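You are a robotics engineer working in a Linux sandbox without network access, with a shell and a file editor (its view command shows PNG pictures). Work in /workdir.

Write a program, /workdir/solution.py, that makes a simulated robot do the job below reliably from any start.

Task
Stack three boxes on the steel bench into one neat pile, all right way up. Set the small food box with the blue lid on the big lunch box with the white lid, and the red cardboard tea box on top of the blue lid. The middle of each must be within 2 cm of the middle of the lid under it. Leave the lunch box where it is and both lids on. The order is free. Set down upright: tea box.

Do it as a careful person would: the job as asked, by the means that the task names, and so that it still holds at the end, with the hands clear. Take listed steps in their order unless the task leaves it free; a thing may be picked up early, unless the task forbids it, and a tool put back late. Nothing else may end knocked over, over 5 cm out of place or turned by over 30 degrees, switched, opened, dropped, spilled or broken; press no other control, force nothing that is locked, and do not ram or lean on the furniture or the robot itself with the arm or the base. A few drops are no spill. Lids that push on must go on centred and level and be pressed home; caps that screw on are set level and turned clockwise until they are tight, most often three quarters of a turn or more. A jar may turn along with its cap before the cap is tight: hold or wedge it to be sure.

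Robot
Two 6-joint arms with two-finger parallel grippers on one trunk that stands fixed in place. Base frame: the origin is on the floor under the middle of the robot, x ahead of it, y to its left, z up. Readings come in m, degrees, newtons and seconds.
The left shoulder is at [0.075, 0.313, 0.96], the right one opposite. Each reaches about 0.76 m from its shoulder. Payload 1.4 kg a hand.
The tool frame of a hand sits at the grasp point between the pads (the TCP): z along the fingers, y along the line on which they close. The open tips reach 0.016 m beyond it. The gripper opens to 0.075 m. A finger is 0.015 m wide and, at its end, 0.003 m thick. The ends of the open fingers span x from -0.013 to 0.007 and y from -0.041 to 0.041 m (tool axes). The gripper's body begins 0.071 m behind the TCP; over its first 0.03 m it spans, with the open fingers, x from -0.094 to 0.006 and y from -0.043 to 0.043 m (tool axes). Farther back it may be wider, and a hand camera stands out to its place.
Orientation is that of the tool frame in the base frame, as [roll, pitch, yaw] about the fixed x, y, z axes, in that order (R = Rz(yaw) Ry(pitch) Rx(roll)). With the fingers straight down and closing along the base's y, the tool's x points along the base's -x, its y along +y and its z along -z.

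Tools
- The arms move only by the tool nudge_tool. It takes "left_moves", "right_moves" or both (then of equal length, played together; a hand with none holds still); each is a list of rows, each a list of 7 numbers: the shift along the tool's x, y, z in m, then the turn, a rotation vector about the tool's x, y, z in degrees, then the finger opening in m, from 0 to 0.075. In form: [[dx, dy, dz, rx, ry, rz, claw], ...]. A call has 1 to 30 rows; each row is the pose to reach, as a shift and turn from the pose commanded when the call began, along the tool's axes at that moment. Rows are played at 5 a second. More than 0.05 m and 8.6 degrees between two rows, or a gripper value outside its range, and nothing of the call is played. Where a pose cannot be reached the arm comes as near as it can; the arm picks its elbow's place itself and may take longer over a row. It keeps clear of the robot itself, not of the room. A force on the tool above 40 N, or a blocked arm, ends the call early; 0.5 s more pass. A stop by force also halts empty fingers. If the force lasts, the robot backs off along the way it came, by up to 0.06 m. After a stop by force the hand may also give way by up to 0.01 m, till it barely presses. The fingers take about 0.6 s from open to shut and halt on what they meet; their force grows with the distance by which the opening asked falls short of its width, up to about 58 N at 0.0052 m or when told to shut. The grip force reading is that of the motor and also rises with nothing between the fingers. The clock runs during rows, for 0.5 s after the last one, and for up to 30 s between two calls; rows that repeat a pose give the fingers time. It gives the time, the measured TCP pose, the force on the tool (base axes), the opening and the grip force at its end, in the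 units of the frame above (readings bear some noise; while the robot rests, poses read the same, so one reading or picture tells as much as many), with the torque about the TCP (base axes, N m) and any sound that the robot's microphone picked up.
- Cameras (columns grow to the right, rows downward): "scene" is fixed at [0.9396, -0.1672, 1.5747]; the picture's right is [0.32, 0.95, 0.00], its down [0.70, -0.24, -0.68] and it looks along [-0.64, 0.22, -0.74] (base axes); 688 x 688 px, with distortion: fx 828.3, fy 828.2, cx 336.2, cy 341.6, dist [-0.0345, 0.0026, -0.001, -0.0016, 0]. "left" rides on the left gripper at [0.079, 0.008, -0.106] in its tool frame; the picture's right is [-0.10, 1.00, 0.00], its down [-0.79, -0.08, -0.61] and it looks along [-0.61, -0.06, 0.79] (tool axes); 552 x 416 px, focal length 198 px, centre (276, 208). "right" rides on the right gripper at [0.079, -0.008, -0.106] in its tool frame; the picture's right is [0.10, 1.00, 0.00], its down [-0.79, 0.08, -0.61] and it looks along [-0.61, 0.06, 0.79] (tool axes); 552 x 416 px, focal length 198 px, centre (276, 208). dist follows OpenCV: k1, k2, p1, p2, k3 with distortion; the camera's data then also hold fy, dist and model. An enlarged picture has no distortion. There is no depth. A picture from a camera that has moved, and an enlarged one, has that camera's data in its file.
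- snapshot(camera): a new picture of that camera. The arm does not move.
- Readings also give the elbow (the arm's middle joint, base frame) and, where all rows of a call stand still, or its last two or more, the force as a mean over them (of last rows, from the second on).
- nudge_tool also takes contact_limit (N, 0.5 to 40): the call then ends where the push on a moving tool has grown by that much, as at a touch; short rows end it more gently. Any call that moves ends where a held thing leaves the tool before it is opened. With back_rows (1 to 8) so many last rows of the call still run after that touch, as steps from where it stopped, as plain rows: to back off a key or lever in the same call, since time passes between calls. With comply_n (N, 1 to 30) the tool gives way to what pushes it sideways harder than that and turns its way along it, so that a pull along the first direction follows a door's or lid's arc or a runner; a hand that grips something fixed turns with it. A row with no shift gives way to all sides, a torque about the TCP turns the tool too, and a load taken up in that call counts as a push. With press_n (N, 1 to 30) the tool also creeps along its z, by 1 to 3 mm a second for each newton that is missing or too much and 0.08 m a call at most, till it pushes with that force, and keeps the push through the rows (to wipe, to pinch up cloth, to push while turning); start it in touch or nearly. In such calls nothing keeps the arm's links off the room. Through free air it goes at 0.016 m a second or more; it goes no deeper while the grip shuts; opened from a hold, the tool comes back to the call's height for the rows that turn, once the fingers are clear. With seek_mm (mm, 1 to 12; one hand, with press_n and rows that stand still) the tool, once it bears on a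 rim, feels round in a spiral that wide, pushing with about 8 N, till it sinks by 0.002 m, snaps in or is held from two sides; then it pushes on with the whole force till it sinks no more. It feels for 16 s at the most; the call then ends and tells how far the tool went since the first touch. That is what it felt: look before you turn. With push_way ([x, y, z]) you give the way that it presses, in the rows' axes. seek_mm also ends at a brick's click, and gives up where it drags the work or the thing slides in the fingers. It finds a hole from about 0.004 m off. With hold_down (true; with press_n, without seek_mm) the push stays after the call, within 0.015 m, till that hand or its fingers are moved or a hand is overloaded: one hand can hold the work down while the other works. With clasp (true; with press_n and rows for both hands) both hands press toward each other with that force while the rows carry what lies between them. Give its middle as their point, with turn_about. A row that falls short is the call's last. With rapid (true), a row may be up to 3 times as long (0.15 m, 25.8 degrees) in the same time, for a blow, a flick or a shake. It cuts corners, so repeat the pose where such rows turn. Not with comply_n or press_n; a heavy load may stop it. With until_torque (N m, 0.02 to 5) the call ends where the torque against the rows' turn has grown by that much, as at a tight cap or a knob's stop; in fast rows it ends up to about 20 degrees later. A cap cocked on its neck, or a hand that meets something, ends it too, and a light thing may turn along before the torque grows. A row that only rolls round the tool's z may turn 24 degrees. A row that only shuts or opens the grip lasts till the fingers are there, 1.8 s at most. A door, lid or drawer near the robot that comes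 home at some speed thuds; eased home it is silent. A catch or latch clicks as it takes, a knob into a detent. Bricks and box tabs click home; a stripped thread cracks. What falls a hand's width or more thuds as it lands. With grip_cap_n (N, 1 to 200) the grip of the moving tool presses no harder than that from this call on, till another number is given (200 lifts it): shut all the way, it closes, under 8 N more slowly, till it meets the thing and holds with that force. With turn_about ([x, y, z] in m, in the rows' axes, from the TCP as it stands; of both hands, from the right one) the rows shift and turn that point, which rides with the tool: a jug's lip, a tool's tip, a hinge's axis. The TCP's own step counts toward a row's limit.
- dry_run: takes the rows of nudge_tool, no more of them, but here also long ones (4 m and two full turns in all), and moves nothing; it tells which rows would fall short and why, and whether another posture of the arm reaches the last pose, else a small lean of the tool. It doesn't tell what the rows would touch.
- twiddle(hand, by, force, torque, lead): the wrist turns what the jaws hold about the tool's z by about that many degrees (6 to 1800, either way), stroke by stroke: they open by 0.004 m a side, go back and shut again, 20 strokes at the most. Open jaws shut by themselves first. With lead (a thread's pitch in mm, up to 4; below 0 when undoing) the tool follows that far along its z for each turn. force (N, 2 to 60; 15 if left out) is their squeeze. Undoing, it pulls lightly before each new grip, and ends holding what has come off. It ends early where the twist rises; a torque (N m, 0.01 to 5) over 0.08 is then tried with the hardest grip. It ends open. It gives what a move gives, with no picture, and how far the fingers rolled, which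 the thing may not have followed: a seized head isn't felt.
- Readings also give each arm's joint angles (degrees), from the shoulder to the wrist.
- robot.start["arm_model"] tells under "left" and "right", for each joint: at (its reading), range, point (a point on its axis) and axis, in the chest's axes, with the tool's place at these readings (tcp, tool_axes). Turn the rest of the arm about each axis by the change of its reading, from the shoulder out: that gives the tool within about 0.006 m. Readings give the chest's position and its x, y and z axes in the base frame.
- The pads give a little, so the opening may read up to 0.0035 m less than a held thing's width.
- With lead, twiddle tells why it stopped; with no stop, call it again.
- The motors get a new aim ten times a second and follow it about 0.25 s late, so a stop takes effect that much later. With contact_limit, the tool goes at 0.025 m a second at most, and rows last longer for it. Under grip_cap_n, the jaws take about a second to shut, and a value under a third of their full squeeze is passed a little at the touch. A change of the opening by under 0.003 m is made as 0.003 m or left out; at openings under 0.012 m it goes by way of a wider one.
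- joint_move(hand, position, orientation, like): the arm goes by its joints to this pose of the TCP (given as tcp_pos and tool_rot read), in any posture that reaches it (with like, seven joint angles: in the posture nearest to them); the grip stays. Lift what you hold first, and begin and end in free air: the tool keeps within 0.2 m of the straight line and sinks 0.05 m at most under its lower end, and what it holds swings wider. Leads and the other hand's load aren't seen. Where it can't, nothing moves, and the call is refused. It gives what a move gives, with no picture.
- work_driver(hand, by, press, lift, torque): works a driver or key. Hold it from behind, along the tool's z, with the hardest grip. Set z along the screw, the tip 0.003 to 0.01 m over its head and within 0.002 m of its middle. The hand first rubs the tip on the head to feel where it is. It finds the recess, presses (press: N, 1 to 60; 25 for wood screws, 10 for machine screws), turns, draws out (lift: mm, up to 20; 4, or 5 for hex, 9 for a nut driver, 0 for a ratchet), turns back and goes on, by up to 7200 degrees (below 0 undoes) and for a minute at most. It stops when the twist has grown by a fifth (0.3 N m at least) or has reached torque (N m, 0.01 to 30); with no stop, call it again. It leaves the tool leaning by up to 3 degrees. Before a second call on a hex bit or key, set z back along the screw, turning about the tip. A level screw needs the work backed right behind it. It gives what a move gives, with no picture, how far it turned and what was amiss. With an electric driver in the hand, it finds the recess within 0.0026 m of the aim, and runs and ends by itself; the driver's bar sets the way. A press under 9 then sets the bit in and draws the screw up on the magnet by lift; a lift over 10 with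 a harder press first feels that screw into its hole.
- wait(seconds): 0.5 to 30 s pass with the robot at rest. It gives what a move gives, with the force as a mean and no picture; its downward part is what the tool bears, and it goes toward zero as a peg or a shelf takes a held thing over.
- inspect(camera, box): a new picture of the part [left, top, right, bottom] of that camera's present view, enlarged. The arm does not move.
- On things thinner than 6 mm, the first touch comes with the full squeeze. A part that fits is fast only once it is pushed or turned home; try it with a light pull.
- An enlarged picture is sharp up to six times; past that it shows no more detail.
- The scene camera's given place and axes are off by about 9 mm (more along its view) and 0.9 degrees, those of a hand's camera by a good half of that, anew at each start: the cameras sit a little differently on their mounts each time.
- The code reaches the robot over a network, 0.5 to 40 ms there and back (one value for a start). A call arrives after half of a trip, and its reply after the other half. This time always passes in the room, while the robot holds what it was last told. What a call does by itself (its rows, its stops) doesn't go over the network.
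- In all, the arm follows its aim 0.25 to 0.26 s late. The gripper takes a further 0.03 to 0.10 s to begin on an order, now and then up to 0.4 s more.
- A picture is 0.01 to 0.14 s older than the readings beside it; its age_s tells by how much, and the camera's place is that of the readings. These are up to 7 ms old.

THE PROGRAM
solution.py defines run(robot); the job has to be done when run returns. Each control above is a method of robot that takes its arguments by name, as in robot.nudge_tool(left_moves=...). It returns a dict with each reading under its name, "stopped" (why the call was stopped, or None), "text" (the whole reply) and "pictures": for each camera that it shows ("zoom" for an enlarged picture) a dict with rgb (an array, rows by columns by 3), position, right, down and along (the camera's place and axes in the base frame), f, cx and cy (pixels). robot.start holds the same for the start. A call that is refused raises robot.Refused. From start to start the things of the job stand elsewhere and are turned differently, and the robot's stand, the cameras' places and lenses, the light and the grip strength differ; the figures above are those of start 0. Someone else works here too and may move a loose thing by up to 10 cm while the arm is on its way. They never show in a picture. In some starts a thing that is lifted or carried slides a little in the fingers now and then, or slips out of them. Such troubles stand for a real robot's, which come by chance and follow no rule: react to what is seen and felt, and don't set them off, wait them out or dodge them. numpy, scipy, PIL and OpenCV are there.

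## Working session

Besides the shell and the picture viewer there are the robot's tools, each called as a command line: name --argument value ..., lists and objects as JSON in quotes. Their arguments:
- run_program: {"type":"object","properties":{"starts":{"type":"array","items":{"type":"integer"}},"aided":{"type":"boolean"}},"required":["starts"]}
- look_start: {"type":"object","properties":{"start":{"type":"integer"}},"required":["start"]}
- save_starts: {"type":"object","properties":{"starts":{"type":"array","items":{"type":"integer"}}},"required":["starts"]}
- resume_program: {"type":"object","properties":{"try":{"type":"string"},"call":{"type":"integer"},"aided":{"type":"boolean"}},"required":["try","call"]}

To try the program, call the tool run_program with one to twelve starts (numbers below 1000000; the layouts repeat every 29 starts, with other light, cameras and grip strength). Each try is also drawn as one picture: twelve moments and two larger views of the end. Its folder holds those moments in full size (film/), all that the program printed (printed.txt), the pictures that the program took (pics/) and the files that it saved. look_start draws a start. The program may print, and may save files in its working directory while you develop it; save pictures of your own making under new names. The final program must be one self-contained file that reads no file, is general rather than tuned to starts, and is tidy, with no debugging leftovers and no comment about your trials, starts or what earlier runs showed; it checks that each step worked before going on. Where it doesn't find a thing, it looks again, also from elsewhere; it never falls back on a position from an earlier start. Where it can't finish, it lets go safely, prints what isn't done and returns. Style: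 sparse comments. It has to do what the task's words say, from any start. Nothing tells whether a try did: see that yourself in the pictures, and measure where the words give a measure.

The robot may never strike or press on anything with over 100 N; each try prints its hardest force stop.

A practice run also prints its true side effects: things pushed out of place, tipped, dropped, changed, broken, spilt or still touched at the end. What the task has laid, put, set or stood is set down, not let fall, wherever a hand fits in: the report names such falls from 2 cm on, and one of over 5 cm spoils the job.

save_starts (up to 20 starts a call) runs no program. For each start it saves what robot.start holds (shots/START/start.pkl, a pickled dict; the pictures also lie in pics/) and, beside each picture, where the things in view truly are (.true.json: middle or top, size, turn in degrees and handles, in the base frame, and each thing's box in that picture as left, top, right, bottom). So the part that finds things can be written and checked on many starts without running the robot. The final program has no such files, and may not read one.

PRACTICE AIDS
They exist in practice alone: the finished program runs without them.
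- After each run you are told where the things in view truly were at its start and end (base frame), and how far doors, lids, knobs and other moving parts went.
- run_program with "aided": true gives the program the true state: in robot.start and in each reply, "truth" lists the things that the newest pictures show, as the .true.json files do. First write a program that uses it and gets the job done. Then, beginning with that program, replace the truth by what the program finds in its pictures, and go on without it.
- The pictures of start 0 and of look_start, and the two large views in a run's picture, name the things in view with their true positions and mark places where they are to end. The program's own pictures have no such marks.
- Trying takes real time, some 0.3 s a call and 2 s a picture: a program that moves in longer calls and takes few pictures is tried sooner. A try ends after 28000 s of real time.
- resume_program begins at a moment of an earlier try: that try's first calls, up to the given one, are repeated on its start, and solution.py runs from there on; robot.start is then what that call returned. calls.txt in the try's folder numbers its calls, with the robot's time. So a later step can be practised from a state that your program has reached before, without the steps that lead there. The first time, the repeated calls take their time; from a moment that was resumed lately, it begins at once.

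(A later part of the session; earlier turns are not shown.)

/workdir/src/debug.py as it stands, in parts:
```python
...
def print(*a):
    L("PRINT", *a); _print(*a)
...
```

View /workdir/runs/062_start5044/film.png

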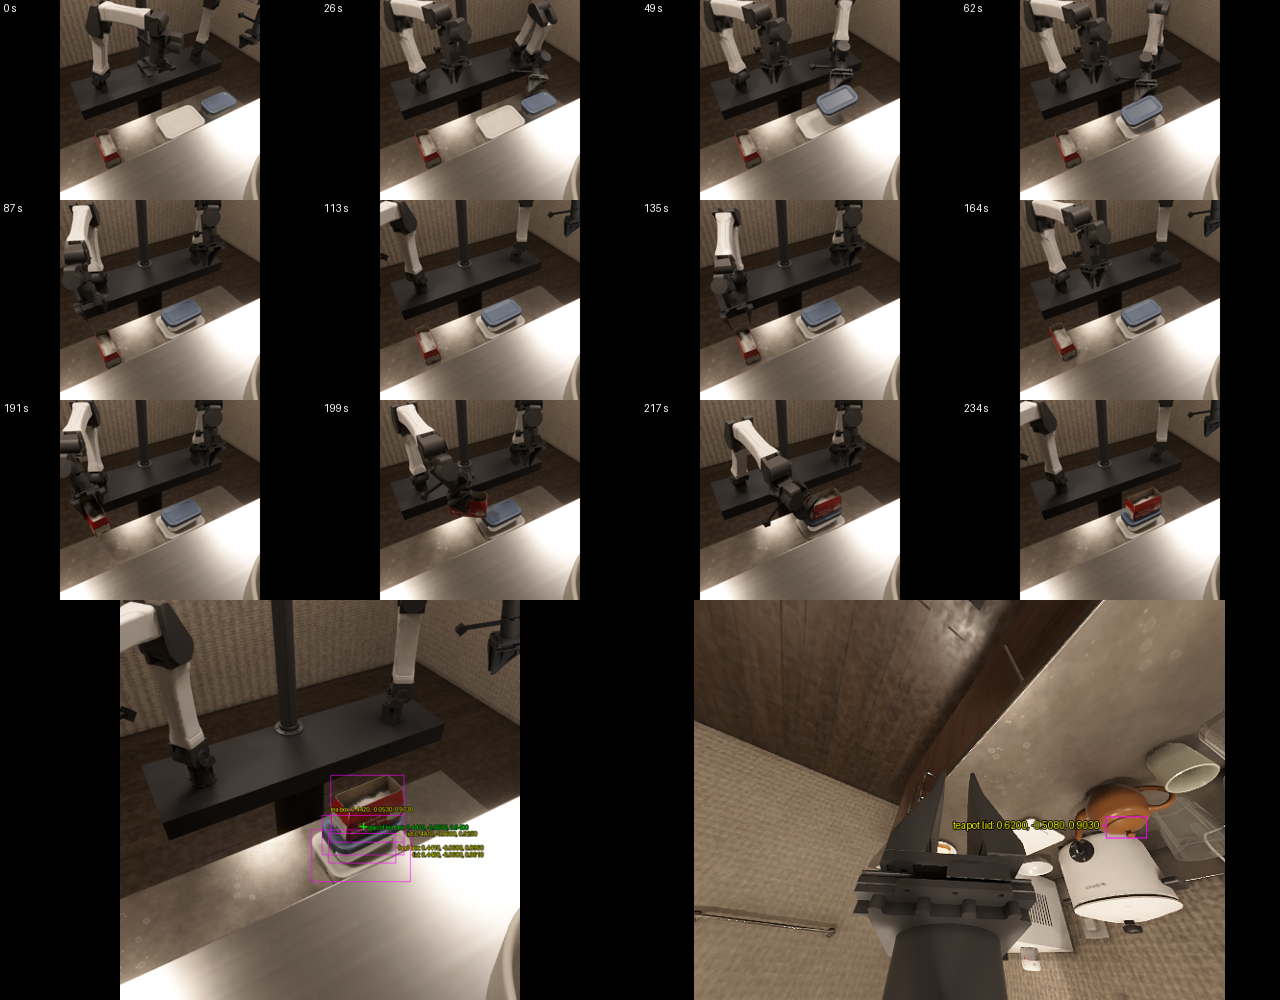

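```bash
cd /workdir && for s in 5041 5044 5046 5047 5036; do echo == $s; awk '$2>80 && $2<150 {printf "%s:%s:%s ", $1,$2,substr($4,1,1)} END{print ""}' runs/062_start$s/calls.txt; done; ls runs/062_start5041/pics | head -150 | tr '\n' ' '; cat t43.py | head -40
```

```text
== 5041
82:81.9:j 83:84.0:n 84:84.1:s 85:86.3:j 86:87.9:n 87:87.9:s 88:88.0:s 89:88.2:s 90:90.4:n 91:90.4:s 92:90.5:s 93:90.7:s 94:92.3:n 95:93.2:n 96:93.3:s 97:93.4:s 98:93.5:s 99:94.9:n 100:97.3:n 101:100.0:n 102:101.2:n 103:102.5:n 104:102.6:s 105:102.6:s 106:102.7:s 107:105.8:n 108:107.3:n 109:109.1:n 110:110.8:n 111:112.5:j 112:114.2:j 113:114.3:s 114:116.3:j 115:119.6:n 116:119.7:s 117:120.2:s 118:120.3:s 119:123.8:j 120:123.9:s 121:125.9:j 122:127.2:n 123:127.3:s 124:129.6:j 125:131.1:n 126:131.2:s 127:131.3:s 128:131.4:s 129:133.9:n 130:133.9:s 131:134.0:s 132:134.2:s 133:135.8:n 134:136.8:n 135:136.8:s 136:136.9:s 137:137.1:s 138:138.5:n 139:140.8:n 140:143.4:n 141:144.5:n 142:145.7:n 143:145.7:s 144:145.8:s 145:145.9:s 146:149.7:n 
== 5044
84:81.4:j 85:83.5:n 86:83.5:s 87:85.1:j 88:86.7:n 89:86.7:s 90:86.7:s 91:86.9:s 92:89.2:n 93:89.2:s 94:89.3:s 95:89.5:s 96:91.0:n 97:91.9:n 98:92.8:n 99:92.8:s 100:92.9:s 101:93.0:s 102:94.5:n 103:96.8:n 104:99.5:n 105:100.6:n 106:101.7:n 107:101.7:s 108:101.8:s 109:101.8:s 110:105.0:n 111:106.5:n 112:108.2:n 113:109.9:n 114:111.0:j 115:112.8:j 116:112.8:s 117:116.8:j 118:120.1:n 119:120.1:s 120:120.6:s 121:120.7:s 122:124.3:j 123:124.3:s 124:127.0:j 125:128.3:n 126:128.3:s 127:130.1:j 128:131.6:n 129:131.6:s 130:131.6:s 131:131.8:s 132:134.3:n 133:135.2:n 134:135.2:s 135:135.2:s 136:135.4:s 137:136.9:n 138:136.9:s 139:137.0:s 140:137.7:s 141:139.0:n 142:141.3:n 143:143.8:n 144:145.0:n 145:146.1:n 146:146.1:s 147:146.2:s 148:146.2:s 
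== 5046
80:81.0:j 81:82.5:n 82:82.5:s 83:82.6:s 84:82.8:s 85:85.6:n 86:85.6:s 87:85.7:s 88:85.8:s 89:87.5:n 90:88.4:n 91:89.3:n 92:89.3:s 93:89.3:s 94:89.5:s 95:90.8:n 96:93.1:n 97:95.8:n 98:97.2:n 99:98.5:n 100:98.5:s 101:98.5:s 102:98.5:s 103:102.4:n 104:102.4:s 105:102.5:s 106:102.5:s 107:105.3:n 108:106.6:n 109:107.7:n 110:108.6:n 111:108.7:s 112:108.7:s 113:108.7:s 114:111.2:n 115:113.0:n 116:114.7:n 117:116.4:n 118:118.1:n 119:119.8:n 120:121.5:n 121:122.4:n 122:123.3:n 123:125.1:n 124:126.6:n 125:127.7:n 126:129.6:n 127:131.9:n 128:133.6:j 129:135.3:j 130:135.3:s 131:137.4:j 132:140.7:n 133:140.7:s 134:141.3:s 135:141.4:s 136:144.9:j 137:144.9:s 138:147.0:j 139:148.3:n 140:148.3:s 
== 5047
87:81.9:j 88:83.8:n 89:83.8:s 90:85.7:j 91:87.3:n 92:87.3:s 93:87.4:s 94:87.6:s 95:90.1:n 96:90.1:s 97:90.2:s 98:90.4:s 99:92.0:n 100:93.0:n 101:93.9:n 102:94.8:n 103:94.9:s 104:95.0:s 105:95.1:s 106:96.6:n 107:97.8:n 108:98.7:n 109:99.6:n 110:102.0:n 111:104.5:n 112:105.7:n 113:107.0:n 114:107.0:s 115:107.2:s 116:107.2:s 117:110.5:n 118:112.0:n 119:113.8:n 120:115.1:n 121:116.5:j 122:118.2:j 123:118.2:s 124:120.3:j 125:123.7:n 126:123.7:s 127:124.3:s 128:124.4:s 129:126.5:j 130:126.5:s 131:128.5:j 132:129.9:n 133:129.9:s 134:131.9:j 135:133.5:n 136:133.5:s 137:133.6:s 138:133.8:s 139:136.2:n 140:137.2:n 141:137.2:s 142:137.3:s 143:137.4:s 144:139.0:n 145:140.0:n 146:140.0:s 147:140.1:s 148:140.3:s 149:141.7:n 150:142.7:n 151:143.6:n 152:146.2:n 153:147.1:n 154:149.8:n 
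== 5036
83:80.8:n 84:80.8:s 85:83.0:j 86:84.6:n 87:84.6:s 88:84.7:s 89:84.9:s 90:87.5:n 91:87.5:s 92:87.6:s 93:87.8:s 94:89.4:n 95:90.4:n 96:90.4:s 97:90.5:s 98:90.7:s 99:92.1:n 100:93.0:n 101:95.4:n 102:97.9:n 103:99.1:n 104:100.4:n 105:100.5:s 106:100.5:s 107:100.6:s 108:104.5:n 109:104.6:s 110:104.7:s 111:104.7:s 112:107.7:n 113:108.9:n 114:108.9:s 115:109.0:s 116:109.0:s 117:112.2:n 118:113.3:n 119:113.3:s 120:113.5:s 121:113.5:s 122:116.5:n 123:117.6:n 124:118.6:n 125:118.6:s 126:118.7:s 127:118.8:s 128:120.8:n 129:122.7:n 130:123.7:n 131:124.8:n 132:126.0:n 133:127.1:n 134:128.9:n 135:130.4:n 136:132.4:n 137:133.7:n 138:135.3:j 139:137.0:j 140:137.1:s 141:139.6:j 142:143.0:n 143:143.0:s 144:143.6:s 145:143.7:s 
000_left.json 000_left.png 000_right.json 000_right.png 000_scene.json 000_scene.png 006_right.json 006_right.png 008_right.json 008_right.png 012_left.json 012_left.png 014_left.json 014_left.png 016_scene.json 016_scene.png 017_scene.json 017_scene.png 020_right.json 020_right.png 021_scene.json 021_scene.png 022_right.json 022_right.png 026_scene.json 026_scene.png 027_right.json 027_right.png 028_left.json 028_left.png 031_scene.json 031_scene.png 032_right.json 032_right.png 033_left.json 033_left.png 035_scene.json 035_scene.png 036_right.json 036_right.png 037_left.json 037_left.png 044_scene.json 044_scene.png 045_right.json 045_right.png 046_left.json 046_left.png 048_scene.json 048_scene.png 049_right.json 049_right.png 050_left.json 050_left.png 054_scene.json 054_scene.png 055_right.json 055_right.png 056_left.json 056_left.png 058_scene.json 058_scene.png 059_right.json 059_right.png 060_left.json 060_left.png 062_scene.json 062_scene.png 063_right.json 063_right.png 064_left.json 064_left.png 066_scene.json 066_scene.png 067_right.json 067_right.png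 068_left.json 068_left.png 085_scene.json 085_scene.png 086_right.json 086_right.png 088_scene.json 088_scene.png 091_left.json 091_left.png 095_scene.json 095_scene.png 096_left.json 096_left.png 097_right.json 097_right.png 099_scene.json 099_scene.png 100_left.json 100_left.png 101_right.json 101_right.png 104_scene.json 104_scene.png 105_left.json 105_left.png 106_right.json 106_right.png 113_scene.json 113_scene.png 114_left.json 114_left.png 115_right.json 115_right.png 123_scene.json 123_scene.png 126_right.json 126_right.png 127_scene.json 127_scene.png 128_right.json 128_right.png 130_scene.json 130_scene.png 133_left.json 133_left.png 137_scene.json 137_scene.png 138_left.json 138_left.png 139_right.json 139_right.png 141_scene.json 141_scene.png 142_left.json 142_left.png 143_right.json 143_right.png 146_scene.json 146_scene.png 147_left.json 147_left.png 148_right.json 148_right.png 155_scene.json 155_scene.png 156_left.json 156_left.png 157_right.json 157_right.png 160_scene.json 160_scene.png 161_left.json 161_left.png import glob, re, numpy as np
rows = {"food": [], "tea": []}
for f in sorted(glob.glob("runs/0[2-5]*/log.txt")):
    if int(f[5:8]) < 24: continue
    w0 = None
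    for line in open(f, errors="ignore"):
        m = re.search(r"picked (\w+) box w ([\d.]+)", line)
        if m: w0, k = float(m[2]), 0
        m = re.search(r"held (\w+) box q (.*?) w ([\d.]+) drot \[(.*?)\] dp \[(.*?)\]", line)
        if m and w0:
            rows[m[1]].append((f[5:-8], k, (float(m[3]) - w0) * 1000, np.array(m[4].split(), float), np.array(m[5].split(), float))); k += 1
for n, r in rows.items():
    dw = np.array([x[2] for x in r]); rot = np.array([np.linalg.norm(x[3]) for x in r]); dp = np.array([np.linalg.norm(x[4]) for x in r])
    print(n, len(r), "dw", np.percentile(dw, [0, 1, 5, 50, 95, 99, 100]).round(1), "rot", np.percentile(rot, [50, 90, 99, 100]).round(1), "dp", np.percentile(dp, [50, 90, 99, 100]).round(1))
    for x in r:
        if abs(x[2]) > (1.0 if n == "tea" else 2.5) or np.linalg.norm(x[3]) > (10 if n == "tea" else 18) or np.linalg.norm(x[4]) > 15: print("  ", x[0], x[1], round(x[2], 1), x[3], x[4])
```

```bash
cd /workdir && for s in 5041 5044 5046 5047 5036 5037; do echo $s $(ls runs/062_start$s/pics/*_right.png | xargs -n1 basename | awk -F_ '$1>=100 && $1<=150 {printf "%s ", $1}'); done; cat mont.py
```

```text
5041 101 106 115 126 128 139 143 148
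5044 102 108 117 129 131 142 147
5046 101 110 114 122 145 147
5047 101 105 112 124 135 137 148
5036 100 105 115 119 124 129 135
5037 108 112 116 120 125 129 147 149
import sys,cv2,numpy as np,os
def mont(files,out,cols=4,w=460,labels=None):
    ims=[]
    for i,f in enumerate(files):
        im=cv2.imread(f) if isinstance(f,str) else f
        h=int(im.shape[0]*w/im.shape[1]); im=cv2.resize(im,(w,h),interpolation=cv2.INTER_AREA if w<im.shape[1] else cv2.INTER_CUBIC)
        lab=labels[i] if labels else (f[-30:] if isinstance(f,str) else str(i))
        cv2.putText(im,str(lab),(4,16),0,0.5,(0,255,255),1)
        ims.append(im)
    H=max(i.shape[0] for i in ims)
    rows=(len(ims)+cols-1)//cols
    M=np.zeros((rows*H,cols*w,3),np.uint8)
    for i,im in enumerate(ims):
        M[(i//cols)*H:(i//cols)*H+im.shape[0],(i%cols)*w:(i%cols+1)*w]=im
    cv2.imwrite(out,M)
if __name__=='__main__':
    mont(sys.argv[4:],sys.argv[1],int(sys.argv[2]),int(sys.argv[3]))
```

```bash
cd /workdir && r=runs/062_start; python mont.py v/a.jpg 3 420 ${r}5041/pics/115_right.png ${r}5041/pics/114_left.png ${r}5041/pics/123_scene.png ${r}5044/pics/117_right.png ${r}5044/pics/116_left.png ${r}5044/pics/125_scene.png ${r}5046/pics/110_right.png ${r}5046/pics/114_right.png ${r}5046/pics/113_left.png ${r}5036/pics/115_right.png ${r}5036/pics/119_right.png ${r}5036/pics/118_left.png 2>&1 | tail -1; ls ${r}5044/pics | awk -F_ '$1>112 && $1<128' | grep png | tr '\n' ' '
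```

```text
115_scene.png 116_left.png 117_right.png 125_scene.png 
```

View /workdir/v/a.jpg

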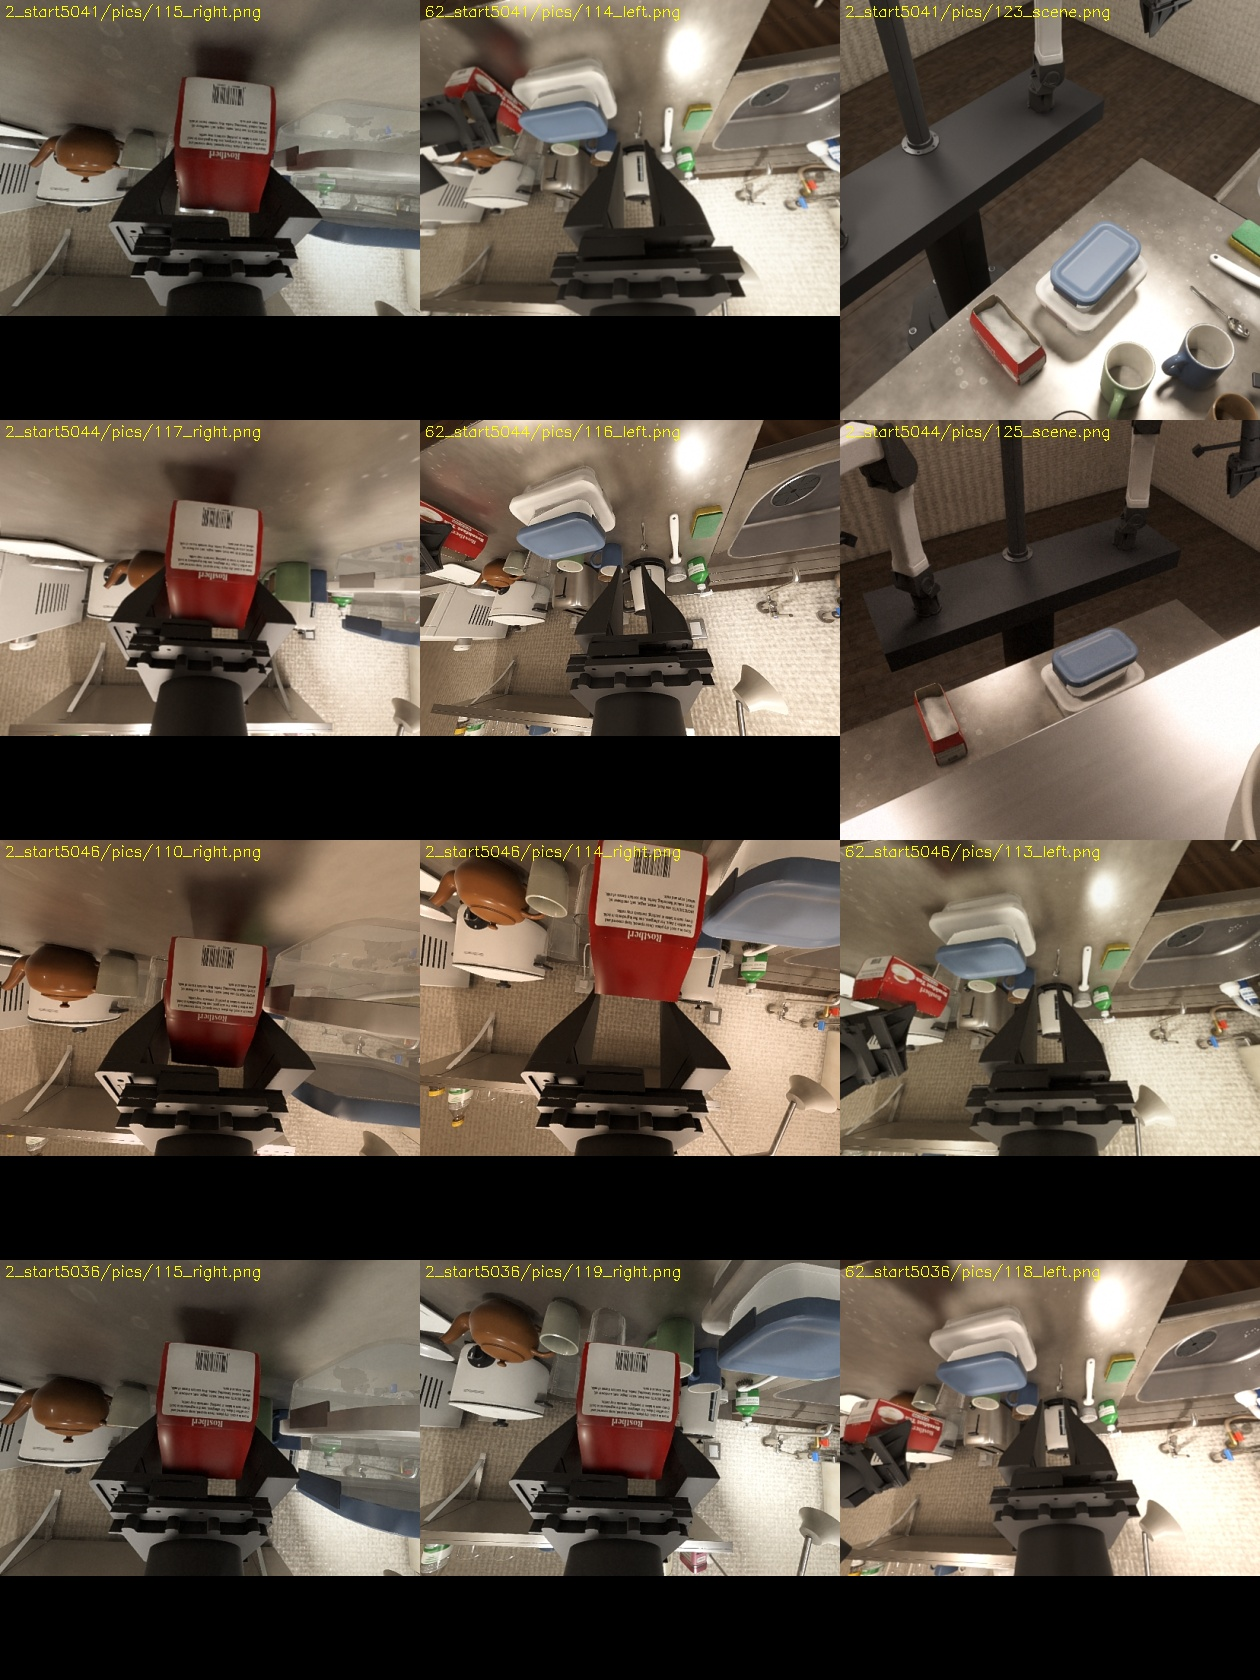

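run_program --starts '[5050,5051,5052,5053,5054,5055,5056,5057,5058,5059,5060,5061]'

```text
start 5050: the program ran to its end; ended at 169 s after 176 calls; force stops 0; side effects: none; picture: runs/063_start5050/film.png
truly, at the start (base frame, m): food box middle [0.48, 0.22, 0.83], turned -90.0 degrees; lid middle [0.49, -0.01, 0.861], turned -90.0 degrees; tea box middle [0.491, -0.295, 0.839], turned 0.0 degrees; lid middle [0.48, 0.22, 0.859], turned -90.0 degrees; lunch box middle [0.49, -0.01, 0.831], turned -90.0 degrees; mug middle [0.65, -0.125, 0.847], turned -70.0 degrees
truly, at the end (base frame, m): food box middle [0.495, -0.016, 0.896], turned -89.0 degrees; lid middle [0.49, -0.01, 0.861], turned -90.0 degrees; tea box middle [0.498, -0.011, 0.973], turned 90.0 degrees; lid middle [0.495, -0.016, 0.925], turned -89.0 degrees
truly, parts that move: toaster browning dial turns from 0 (shut) to 250 (open) degrees: 100 at the start, 100 to 100 on the way, 100 at the end; top bench unit drawer slides from 0 (shut) to 605 (open) mm: 0 at the start, 0 to 0 on the way, 0 at the end; second bench unit drawer slides from 0 (shut) to 605 (open) mm: 0 at the start, 0 to 0 on the way, 0 at the end; toaster lever slides from 0 (shut) to 76 (open) mm: -0 at the start, -0 to -0 on the way, -0 at the end; kettle switch turns from 0 (shut) to 14 (open) degrees: 0 at the start, 0 to 0 on the way, 0 at the end; toaster cancel button slides from 0 (shut) to 2 (open) mm: -0 at the start, -0 to -0 on the way, -0 at the end; kettle lid turns from 0 (shut) to 82 (open) degrees: -0 at the start, -0 to -0 on the way, -0 at the end
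Done: the food box stands on the lunch box, 9 mm from the middle.
Done: the tea box stands on the food box, 7 mm from the middle.

start 5051: the program ran to its end; ended at 143 s after 151 calls; force stops 0; side effects: none; picture: runs/063_start5051/film.png
truly, at the start (base frame, m): food box middle [0.43, 0.22, 0.83], turned -90.0 degrees; lid middle [0.44, -0.01, 0.861], turned -90.0 degrees; tea box middle [0.382, -0.176, 0.839], turned 0.0 degrees; lid middle [0.43, 0.22, 0.859], turned -90.0 degrees; handleless tea cup middle [0.585, -0.335, 0.839], turned -90.0 degrees; tumbler middle [0.6, -0.25, 0.846], turned -90.0 degrees; teapot lid middle [0.62, -0.458, 0.903], turned 80.0 degrees; mug middle [0.6, -0.125, 0.847], turned -70.0 degrees; teapot middle [0.62, -0.46, 0.847], turned 80.0 degrees; lunch box middle [0.44, -0.01, 0.831], turned -90.0 degrees; toaster browning dial middle [0.697, -0.24, 0.838], turned to 100.0 degrees (shut 0.0, open 250.0); toaster cancel button middle [0.7, -0.18, 0.838], slid to -0.0 (shut 0.0, open 0.002); top bench unit drawer middle [0.597, -0.022, 0.688], slid to 0.0 (shut 0.0, open 0.605); measuring jug middle [0.8, -0.385, 0.862], turned 10.0 degrees; mug middle [0.66, -0.01, 0.847], turned -120.0 degrees; toaster lever middle [0.806, -0.21, 0.926], slid to -0.0 (shut 0.0, open 0.076)
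truly, at the end (base frame, m): food box middle [0.439, -0.011, 0.896], turned -90.0 degrees; lid middle [0.44, -0.01, 0.861], turned -90.0 degrees; tea box middle [0.441, -0.004, 0.973], turned 91.0 degrees; lid middle [0.439, -0.011, 0.925], turned -90.0 degrees; teapot lid middle [0.62, -0.458, 0.903], turned 80.0 degrees
truly, parts that move: toaster browning dial turns from 0 (shut) to 250 (open) degrees: 100 at the start, 100 to 100 on the way, 100 at the end; toaster cancel button slides from 0 (shut) to 2 (open) mm: -0 at the start, -0 to -0 on the way, -0 at the end; top bench unit drawer slides from 0 (shut) to 605 (open) mm: 0 at the start, 0 to 0 on the way, 0 at the end; toaster lever slides from 0 (shut) to 76 (open) mm: -0 at the start, -0 to -0 on the way, -0 at the end; second bench unit drawer slides from 0 (shut) to 605 (open) mm: 0 at the start, 0 to 0 on the way, 0 at the end; kettle switch turns from 0 (shut) to 14 (open) degrees: 0 at the start, 0 to 0 on the way, 0 at the end
Done: the food box stands on the lunch box, 1 mm from the middle.
Done: the tea box stands on the food box, 11 mm from the middle.

start 5052: the program ran to its end; ended at 144 s after 154 calls; force stops 0; side effects: none; picture: runs/063_start5052/film.png
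truly, at the start (base frame, m): food box middle [0.48, 0.22, 0.83], turned -90.0 degrees; lid middle [0.49, -0.01, 0.861], turned -90.0 degrees; tea box middle [0.426, -0.291, 0.839], turned 0.0 degrees; lid middle [0.48, 0.22, 0.859], turned -90.0 degrees; handleless tea cup middle [0.635, -0.335, 0.839], turned -90.0 degrees; lunch box middle [0.49, -0.01, 0.831], turned -90.0 degrees; tumbler middle [0.65, -0.25, 0.846], turned -90.0 degrees; mug middle [0.65, -0.125, 0.847], turned -70.0 degrees; teapot lid middle [0.67, -0.458, 0.903], turned 80.0 degrees; teapot middle [0.67, -0.46, 0.847], turned 80.0 degrees
truly, at the end (base frame, m): food box middle [0.494, -0.008, 0.896], turned -91.0 degrees; lid middle [0.49, -0.01, 0.861], turned -90.0 degrees; tea box middle [0.494, -0.005, 0.973], turned 89.0 degrees; lid middle [0.494, -0.008, 0.925], turned -91.0 degrees
truly, parts that move: top bench unit drawer slides from 0 (shut) to 605 (open) mm: 0 at the start, 0 to 0 on the way, 0 at the end; kettle switch turns from 0 (shut) to 14 (open) degrees: 0 at the start, 0 to 0 on the way, 0 at the end; toaster browning dial turns from 0 (shut) to 250 (open) degrees: 100 at the start, 100 to 100 on the way, 100 at the end; toaster lever slides from 0 (shut) to 76 (open) mm: -0 at the start, -0 to -0 on the way, -0 at the end; toaster cancel button slides from 0 (shut) to 2 (open) mm: -0 at the start, -0 to -0 on the way, -0 at the end; kettle lid turns from 0 (shut) to 82 (open) degrees: -0 at the start, -0 to -0 on the way, -0 at the end; second bench unit drawer slides from 0 (shut) to 605 (open) mm: 0 at the start, 0 to 0 on the way, 0 at the end
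Done: the food box stands on the lunch box, 2 mm from the middle.
Done: the tea box stands on the food box, 5 mm from the middle.

start 5053: the program ran to its end; ended at 139 s after 141 calls; force stops 0; side effects: none; picture: runs/063_start5053/film.png
truly, at the start (base frame, m): food box middle [0.48, 0.22, 0.83], turned -90.0 degrees; lid middle [0.49, -0.01, 0.861], turned -90.0 degrees; tea box middle [0.479, -0.185, 0.839], turned 0.0 degrees; lid middle [0.48, 0.22, 0.859], turned -90.0 degrees; handleless tea cup middle [0.635, -0.335, 0.839], turned -90.0 degrees; tumbler middle [0.65, -0.25, 0.846], turned -90.0 degrees; lunch box middle [0.49, -0.01, 0.831], turned -90.0 degrees; mug middle [0.65, -0.125, 0.847], turned -70.0 degrees; teapot lid middle [0.67, -0.458, 0.903], turned 80.0 degrees; teapot middle [0.67, -0.46, 0.847], turned 80.0 degrees; top bench unit drawer middle [0.647, -0.022, 0.688], slid to 0.0 (shut 0.0, open 0.605); mug middle [0.71, -0.01, 0.847], turned -120.0 degrees
truly, at the end (base frame, m): food box middle [0.492, -0.009, 0.896], turned -90.0 degrees; lid middle [0.49, -0.01, 0.861], turned -90.0 degrees; tea box middle [0.494, -0.004, 0.973], turned 87.0 degrees; lid middle [0.492, -0.009, 0.925], turned -90.0 degrees
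truly, parts that move: top bench unit drawer slides from 0 (shut) to 605 (open) mm: 0 at the start, 0 to 0 on the way, 0 at the end; toaster browning dial turns from 0 (shut) to 250 (open) degrees: 100 at the start, 100 to 100 on the way, 100 at the end; second bench unit drawer slides from 0 (shut) to 605 (open) mm: 0 at the start, 0 to 0 on the way, 0 at the end; toaster lever slides from 0 (shut) to 76 (open) mm: -0 at the start, -0 to -0 on the way, -0 at the end; kettle switch turns from 0 (shut) to 14 (open) degrees: 0 at the start, 0 to 0 on the way, 0 at the end; toaster cancel button slides from 0 (shut) to 2 (open) mm: -0 at the start, -0 to -0 on the way, -0 at the end; kettle lid turns from 0 (shut) to 82 (open) degrees: -0 at the start, -0 to -0 on the way, -0 at the end
Done: the food box stands on the lunch box, 2 mm from the middle.
Done: the tea box stands on the food box, 3 mm from the middle.

start 5054: the program ran to its end; ended at 139 s after 152 calls; force stops 0; side effects: none; picture: runs/063_start5054/film.png
truly, at the start (base frame, m): food box middle [0.48, 0.27, 0.83], turned -90.0 degrees; lid middle [0.49, 0.04, 0.861], turned -90.0 degrees; tea box middle [0.481, -0.25, 0.839], turned 0.0 degrees; lid middle [0.48, 0.27, 0.859], turned -90.0 degrees; handleless tea cup middle [0.635, -0.285, 0.839], turned -90.0 degrees; lunch box middle [0.49, 0.04, 0.831], turned -90.0 degrees; tumbler middle [0.65, -0.2, 0.846], turned -90.0 degrees; teapot lid middle [0.67, -0.408, 0.903], turned 80.0 degrees; teapot middle [0.67, -0.41, 0.847], turned 80.0 degrees; mug middle [0.65, -0.075, 0.847], turned -70.0 degrees; sponge middle [0.67, 0.365, 0.816]
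truly, at the end (base frame, m): food box middle [0.495, 0.038, 0.896], turned -92.0 degrees; lid middle [0.49, 0.04, 0.861], turned -90.0 degrees; tea box middle [0.496, 0.041, 0.973], turned 87.0 degrees; lid middle [0.495, 0.038, 0.925], turned -92.0 degrees
truly, parts that move: top bench unit drawer slides from 0 (shut) to 605 (open) mm: 0 at the start, 0 to 0 on the way, 0 at the end; kettle switch turns from 0 (shut) to 14 (open) degrees: 0 at the start, 0 to 0 on the way, 0 at the end; toaster browning dial turns from 0 (shut) to 250 (open) degrees: 100 at the start, 100 to 100 on the way, 100 at the end; toaster lever slides from 0 (shut) to 76 (open) mm: -0 at the start, -0 to -0 on the way, -0 at the end; toaster cancel button slides from 0 (shut) to 2 (open) mm: -0 at the start, -0 to -0 on the way, -0 at the end; kettle lid turns from 0 (shut) to 82 (open) degrees: -0 at the start, -0 to -0 on the way, -0 at the end
Done: the food box stands on the lunch box, 6 mm from the middle.
Done: the tea box stands on the food box, 3 mm from the middle.

start 5055: the program ran to its end; ended at 145 s after 152 calls; force stops 0; side effects: none; picture: runs/063_start5055/film.png
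truly, at the start (base frame, m): food box middle [0.48, 0.27, 0.83], turned -90.0 degrees; lid middle [0.49, 0.04, 0.861], turned -90.0 degrees; tea box middle [0.408, -0.271, 0.839], turned 4.0 degrees; lid middle [0.48, 0.27, 0.859], turned -90.0 degrees; handleless tea cup middle [0.635, -0.285, 0.839], turned -90.0 degrees; tumbler middle [0.65, -0.2, 0.846], turned -90.0 degrees; teapot lid middle [0.67, -0.408, 0.903], turned 80.0 degrees; teapot middle [0.67, -0.41, 0.847], turned 80.0 degrees; mug middle [0.65, -0.075, 0.847], turned -70.0 degrees; lunch box middle [0.49, 0.04, 0.831], turned -90.0 degrees; measuring jug middle [0.85, -0.335, 0.862], turned 10.0 degrees
truly, at the end (base frame, m): food box middle [0.496, 0.038, 0.896], turned -90.0 degrees; lid middle [0.49, 0.04, 0.861], turned -90.0 degrees; tea box middle [0.499, 0.042, 0.973], turned 91.0 degrees; lid middle [0.496, 0.038, 0.925], turned -90.0 degrees
truly, parts that move: top bench unit drawer slides from 0 (shut) to 605 (open) mm: 0 at the start, 0 to 0 on the way, 0 at the end; toaster browning dial turns from 0 (shut) to 250 (open) degrees: 100 at the start, 100 to 100 on the way, 100 at the end; toaster lever slides from 0 (shut) to 76 (open) mm: -0 at the start, -0 to -0 on the way, -0 at the end; toaster cancel button slides from 0 (shut) to 2 (open) mm: -0 at the start, -0 to -0 on the way, -0 at the end; kettle lid turns from 0 (shut) to 82 (open) degrees: -0 at the start, -0 to -0 on the way, -0 at the end; second bench unit drawer slides from 0 (shut) to 605 (open) mm: 0 at the start, 0 to 0 on the way, 0 at the end
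Done: the food box stands on the lunch box, 6 mm from the middle.
Done: the tea box stands on the food box, 7 mm from the middle.

start 5056: the program ran to its end; ended at 141 s after 145 calls; force stops 0; side effects: none; picture: runs/063_start5056/film.png
truly, at the start (base frame, m): food box middle [0.48, 0.27, 0.83], turned -90.0 degrees; lid middle [0.49, 0.04, 0.861], turned -90.0 degrees; tea box middle [0.457, -0.2, 0.839], turned 0.0 degrees; lid middle [0.48, 0.27, 0.859], turned -90.0 degrees; handleless tea cup middle [0.635, -0.285, 0.839], turned -90.0 degrees; tumbler middle [0.65, -0.2, 0.846], turned -90.0 degrees; teapot lid middle [0.67, -0.408, 0.903], turned 80.0 degrees; teapot middle [0.67, -0.41, 0.847], turned 80.0 degrees; mug middle [0.65, -0.075, 0.847], turned -70.0 degrees; lunch box middle [0.49, 0.04, 0.831], turned -90.0 degrees; toaster browning dial middle [0.747, -0.19, 0.838], turned to 100.0 degrees (shut 0.0, open 250.0); toaster cancel button middle [0.75, -0.13, 0.838], slid to -0.0 (shut 0.0, open 0.002); measuring jug middle [0.85, -0.335, 0.862], turned 10.0 degrees
truly, at the end (base frame, m): food box middle [0.491, 0.039, 0.896], turned -89.0 degrees; lid middle [0.49, 0.04, 0.861], turned -90.0 degrees; tea box middle [0.492, 0.043, 0.973], turned 92.0 degrees; lid middle [0.491, 0.039, 0.925], turned -89.0 degrees
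truly, parts that move: toaster browning dial turns from 0 (shut) to 250 (open) degrees: 100 at the start, 100 to 100 on the way, 100 at the end; toaster cancel button slides from 0 (shut) to 2 (open) mm: -0 at the start, -0 to -0 on the way, -0 at the end; top bench unit drawer slides from 0 (shut) to 605 (open) mm: 0 at the start, 0 to 0 on the way, 0 at the end; kettle switch turns from 0 (shut) to 14 (open) degrees: 0 at the start, 0 to 0 on the way, 0 at the end; toaster lever slides from 0 (shut) to 76 (open) mm: -0 at the start, -0 to -0 on the way, -0 at the end
Done: the food box stands on the lunch box, 0 mm from the middle.
Done: the tea box stands on the food box, 8 mm from the middle.

start 5057: the program ran to its end; ended at 152 s after 166 calls; force stops 0; side effects: none; picture: runs/063_start5057/film.png
truly, at the start (base frame, m): food box middle [0.43, 0.22, 0.83], turned -90.0 degrees; lid middle [0.44, -0.01, 0.861], turned -90.0 degrees; tea box middle [0.44, -0.215, 0.839], turned 0.0 degrees; lid middle [0.43, 0.22, 0.859], turned -90.0 degrees; lunch box middle [0.44, -0.01, 0.831], turned -90.0 degrees; mug middle [0.6, -0.125, 0.847], turned -70.0 degrees; tumbler middle [0.6, -0.25, 0.846], turned -90.0 degrees; handleless tea cup middle [0.585, -0.335, 0.839], turned -90.0 degrees
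truly, at the end (base frame, m): food box middle [0.44, -0.011, 0.896], turned -88.0 degrees; lid middle [0.44, -0.01, 0.861], turned -90.0 degrees; tea box middle [0.442, -0.007, 0.973], turned 91.0 degrees; lid middle [0.44, -0.011, 0.925], turned -88.0 degrees
truly, parts that move: toaster cancel button slides from 0 (shut) to 2 (open) mm: -0 at the start, -0 to -0 on the way, -0 at the end; toaster browning dial turns from 0 (shut) to 250 (open) degrees: 100 at the start, 100 to 100 on the way, 100 at the end; top bench unit drawer slides from 0 (shut) to 605 (open) mm: 0 at the start, 0 to 0 on the way, 0 at the end; kettle switch turns from 0 (shut) to 14 (open) degrees: 0 at the start, 0 to 0 on the way, 0 at the end; second bench unit drawer slides from 0 (shut) to 605 (open) mm: 0 at the start, 0 to 0 on the way, 0 at the end; toaster lever slides from 0 (shut) to 76 (open) mm: -0 at the start, -0 to -0 on the way, -0 at the end
Done: the food box stands on the lunch box, 1 mm from the middle.
Done: the tea box stands on the food box, 6 mm from the middle.

start 5058: the program ran to its end; ended at 135 s after 143 calls; force stops 0; side effects: none; picture: runs/063_start5058/film.png
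truly, at the start (base frame, m): food box middle [0.53, 0.27, 0.83], turned -90.0 degrees; lid middle [0.54, 0.04, 0.861], turned -90.0 degrees; tea box middle [0.49, -0.176, 0.839], turned 0.0 degrees; lid middle [0.53, 0.27, 0.859], turned -90.0 degrees; handleless tea cup middle [0.685, -0.285, 0.839], turned -90.0 degrees; tumbler middle [0.7, -0.2, 0.846], turned -90.0 degrees; teapot lid middle [0.72, -0.408, 0.903], turned 80.0 degrees; teapot middle [0.72, -0.41, 0.847], turned 80.0 degrees; lunch box middle [0.54, 0.04, 0.831], turned -90.0 degrees; mug middle [0.7, -0.075, 0.847], turned -70.0 degrees
truly, at the end (base frame, m): food box middle [0.543, 0.039, 0.896], turned -89.0 degrees; lid middle [0.54, 0.04, 0.861], turned -90.0 degrees; tea box middle [0.544, 0.044, 0.973], turned 85.0 degrees; lid middle [0.543, 0.039, 0.925], turned -89.0 degrees
truly, parts that move: top bench unit drawer slides from 0 (shut) to 605 (open) mm: 0 at the start, 0 to 0 on the way, 0 at the end; kettle switch turns from 0 (shut) to 14 (open) degrees: 0 at the start, 0 to 0 on the way, 0 at the end; second bench unit drawer slides from 0 (shut) to 605 (open) mm: 0 at the start, 0 to 0 on the way, 0 at the end; toaster browning dial turns from 0 (shut) to 250 (open) degrees: 100 at the start, 100 to 100 on the way, 100 at the end; toaster lever slides from 0 (shut) to 76 (open) mm: -0 at the start, -0 to -0 on the way, -0 at the end; toaster cancel button slides from 0 (shut) to 2 (open) mm: -0 at the start, -0 to -0 on the way, -0 at the end; kettle lid turns from 0 (shut) to 82 (open) degrees: -0 at the start, -0 to -0 on the way, -0 at the end
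Done: the food box stands on the lunch box, 2 mm from the middle.
Done: the tea box stands on the food box, 1 mm from the middle.

start 5059: the program ran to its end; ended at 144 s after 148 calls; force stops 0; side effects: none; picture: runs/063_start5059/film.png
truly, at the start (base frame, m): food box middle [0.43, 0.22, 0.83], turned -90.0 degrees; lid middle [0.44, -0.01, 0.861], turned -90.0 degrees; tea box middle [0.366, -0.186, 0.839], turned 0.0 degrees; lid middle [0.43, 0.22, 0.859], turned -90.0 degrees; handleless tea cup middle [0.585, -0.335, 0.839], turned -90.0 degrees; tumbler middle [0.6, -0.25, 0.846], turned -90.0 degrees; teapot lid middle [0.62, -0.458, 0.903], turned 80.0 degrees; mug middle [0.6, -0.125, 0.847], turned -70.0 degrees; teapot middle [0.62, -0.46, 0.847], turned 80.0 degrees; lunch box middle [0.44, -0.01, 0.831], turned -90.0 degrees; toaster browning dial middle [0.697, -0.24, 0.838], turned to 100.0 degrees (shut 0.0, open 250.0); toaster cancel button middle [0.7, -0.18, 0.838], slid to -0.0 (shut 0.0, open 0.002); top bench unit drawer middle [0.597, -0.022, 0.688], slid to 0.0 (shut 0.0, open 0.605); measuring jug middle [0.8, -0.385, 0.862], turned 10.0 degrees; mug middle [0.66, -0.01, 0.847], turned -120.0 degrees; toaster lever middle [0.806, -0.21, 0.926], slid to -0.0 (shut 0.0, open 0.076)
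truly, at the end (base frame, m): food box middle [0.442, -0.01, 0.896], turned -89.0 degrees; lid middle [0.44, -0.01, 0.861], turned -90.0 degrees; tea box middle [0.443, -0.006, 0.973], turned 92.0 degrees; lid middle [0.442, -0.01, 0.925], turned -89.0 degrees; teapot lid middle [0.62, -0.458, 0.903], turned 80.0 degrees
truly, parts that move: toaster browning dial turns from 0 (shut) to 250 (open) degrees: 100 at the start, 100 to 100 on the way, 100 at the end; toaster cancel button slides from 0 (shut) to 2 (open) mm: -0 at the start, -0 to -0 on the way, -0 at the end; top bench unit drawer slides from 0 (shut) to 605 (open) mm: 0 at the start, 0 to 0 on the way, 0 at the end; toaster lever slides from 0 (shut) to 76 (open) mm: -0 at the start, -0 to -0 on the way, -0 at the end; second bench unit drawer slides from 0 (shut) to 605 (open) mm: 0 at the start, 0 to 0 on the way, 0 at the end; kettle switch turns from 0 (shut) to 14 (open) degrees: 0 at the start, 0 to 0 on the way, 0 at the end
Done: the food box stands on the lunch box, 2 mm from the middle.
Done: the tea box stands on the food box, 2 mm from the middle.

start 5060: the program ran to its end; ended at 153 s after 161 calls; force stops 0; side effects: none; picture: runs/063_start5060/film.png
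truly, at the start (base frame, m): food box middle [0.48, 0.22, 0.83], turned -90.0 degrees; lid middle [0.49, -0.01, 0.861], turned -90.0 degrees; tea box middle [0.442, -0.176, 0.839], turned 0.0 degrees; lid middle [0.48, 0.22, 0.859], turned -90.0 degrees; handleless tea cup middle [0.635, -0.335, 0.839], turned -90.0 degrees; tumbler middle [0.65, -0.25, 0.846], turned -90.0 degrees; lunch box middle [0.49, -0.01, 0.831], turned -90.0 degrees; mug middle [0.65, -0.125, 0.847], turned -70.0 degrees; teapot lid middle [0.67, -0.458, 0.903], turned 80.0 degrees; teapot middle [0.67, -0.46, 0.847], turned 80.0 degrees; toaster browning dial middle [0.747, -0.24, 0.838], turned to 100.0 degrees (shut 0.0, open 250.0); sponge middle [0.67, 0.315, 0.816]; top bench unit drawer middle [0.647, -0.022, 0.688], slid to 0.0 (shut 0.0, open 0.605); mug middle [0.71, -0.01, 0.847], turned -120.0 degrees
truly, at the end (base frame, m): food box middle [0.493, -0.01, 0.896], turned -89.0 degrees; lid middle [0.49, -0.01, 0.861], turned -90.0 degrees; tea box middle [0.493, -0.006, 0.973], turned 91.0 degrees; lid middle [0.493, -0.01, 0.925], turned -89.0 degrees
truly, parts that move: toaster browning dial turns from 0 (shut) to 250 (open) degrees: 100 at the start, 100 to 100 on the way, 100 at the end; top bench unit drawer slides from 0 (shut) to 605 (open) mm: 0 at the start, 0 to 0 on the way, 0 at the end; second bench unit drawer slides from 0 (shut) to 605 (open) mm: 0 at the start, 0 to 0 on the way, 0 at the end; toaster lever slides from 0 (shut) to 76 (open) mm: -0 at the start, -0 to -0 on the way, -0 at the end; toaster cancel button slides from 0 (shut) to 2 (open) mm: -0 at the start, -0 to -0 on the way, -0 at the end; kettle switch turns from 0 (shut) to 14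 (open) degrees: 0 at the start, 0 to 0 on the way, 0 at the end; kettle lid turns from 0 (shut) to 82 (open) degrees: -0 at the start, -0 to -0 on the way, -0 at the end
Done: the food box stands on the lunch box, 3 mm from the middle.
Done: the tea box stands on the food box, 6 mm from the middle.

start 5061: the program ran to its end; ended at 148 s after 151 calls; force stops 0; side effects: none; picture: runs/063_start5061/film.png
truly, at the start (base frame, m): food box middle [0.48, 0.27, 0.83], turned -90.0 degrees; lid middle [0.49, 0.04, 0.861], turned -90.0 degrees; tea box middle [0.493, -0.171, 0.839], turned 0.0 degrees; lid middle [0.48, 0.27, 0.859], turned -90.0 degrees; handleless tea cup middle [0.635, -0.285, 0.839], turned -90.0 degrees; tumbler middle [0.65, -0.2, 0.846], turned -90.0 degrees; teapot lid middle [0.67, -0.408, 0.903], turned 80.0 degrees; teapot middle [0.67, -0.41, 0.847], turned 80.0 degrees; mug middle [0.65, -0.075, 0.847], turned -70.0 degrees; lunch box middle [0.49, 0.04, 0.831], turned -90.0 degrees; measuring jug middle [0.85, -0.335, 0.862], turned 10.0 degrees
truly, at the end (base frame, m): food box middle [0.494, 0.037, 0.896], turned -89.0 degrees; lid middle [0.49, 0.04, 0.861], turned -90.0 degrees; tea box middle [0.495, 0.041, 0.973], turned 91.0 degrees; lid middle [0.494, 0.037, 0.925], turned -89.0 degrees
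truly, parts that move: top bench unit drawer slides from 0 (shut) to 605 (open) mm: 0 at the start, 0 to 0 on the way, 0 at the end; toaster browning dial turns from 0 (shut) to 250 (open) degrees: 100 at the start, 100 to 100 on the way, 100 at the end; toaster lever slides from 0 (shut) to 76 (open) mm: -0 at the start, -0 to -0 on the way, -0 at the end; toaster cancel button slides from 0 (shut) to 2 (open) mm: -0 at the start, -0 to -0 on the way, -0 at the end; kettle lid turns from 0 (shut) to 82 (open) degrees: -0 at the start, -0 to -0 on the way, -0 at the end
Done: the food box stands on the lunch box, 4 mm from the middle.
Done: the tea box stands on the food box, 9 mm from the middle.
```

View /workdir/runs/062_start5046/film.png

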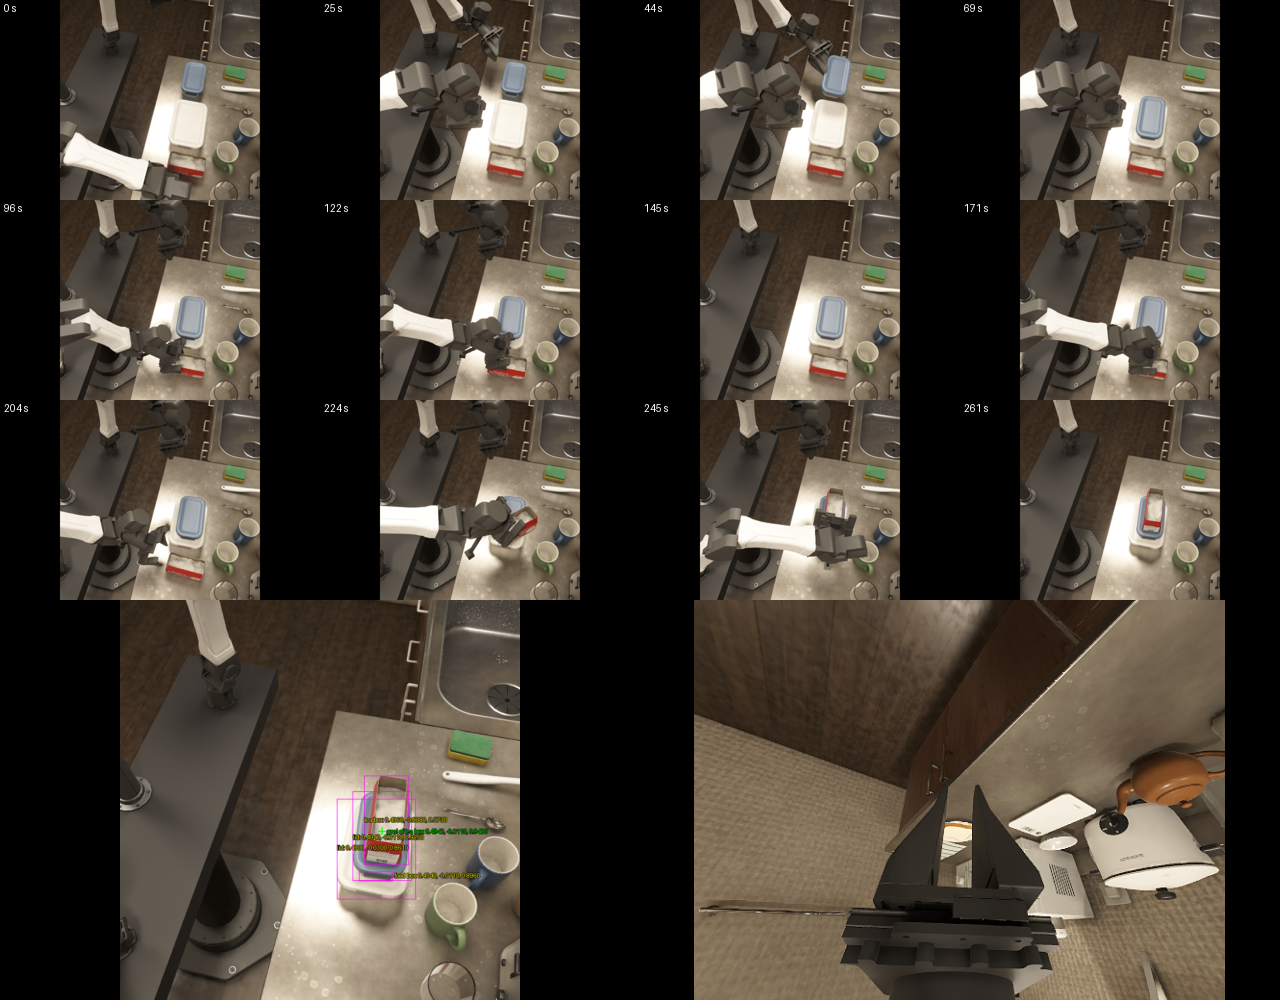

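```bash
cd /workdir; md5sum solution.py runs/062_start5046/solution.py runs/063_start5061/solution.py; grep -n "#" solution.py; grep -n "^import\|^from" solution.py; awk 'NF==0{b++; if(b==3) print "3 blanks at", NR} NF{b=0}' solution.py; grep -nc "truth\|open(\|imwrite\|pickle\|sleep" solution.py
python - <<'E'
import ast,re
src=open('solution.py').read(); t=ast.parse(src)
names=[n.name for n in ast.walk(t) if isinstance(n,(ast.FunctionDef,ast.ClassDef))]+[x.id for n in t.body if isinstance(n,ast.Assign) for tg in n.targets for x in ast.walk(tg) if isinstance(x,ast.Name)]
print("unused:",[n for n in set(names) if not n.startswith('__') and len(re.findall(r'\b'+n+r'\b',src))<2])
E
cat runs/06[23]_start*/printed.txt | grep -v "^Done" | sort | uniq -c | cut -c1-130
```

```text
2a4af78980520b07fb8a2039ea69ca92  solution.py
2a4af78980520b07fb8a2039ea69ca92  runs/062_start5046/solution.py
2a4af78980520b07fb8a2039ea69ca92  runs/063_start5061/solution.py
114:            # A shaded skirt leaves the edge of the bright top as the only clear one.
343:            # Blur and glare swell or shrink a whole outline, which must not be taken for a change of distance.
714:# choices: (tool pose, the box's pose in the jaws, cost); way and the tool poses are given in the box's own frame.
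1136:            # A grip that fades slowly can pry the lid off, so the jaws let go at once.
2:import copy
3:import itertools
4:from collections import namedtuple
5:from contextlib import suppress
7:import cv2
8:import numpy as np
9:from scipy.ndimage import gaussian_filter1d
10:from scipy.spatial.transform import Rotation
0
unused: ['run']
      1 Looking again: the right arm was stopped (stopped in row 10 (right hand): the held thing left the tool; the commanded pose
      2 Looking again: the right arm was stopped (stopped in row 6 (right hand): the held thing left the tool; the commanded pose 
      1 Looking again: the right arm was stopped (stopped in row 7 (right hand): the held thing left the tool; the commanded pose 
      1 Looking again: the right arm was stopped (stopped in row 9 (right hand): the held thing left the tool; the commanded pose 
      1 Looking again: the tea box has slid in the fingers.
```

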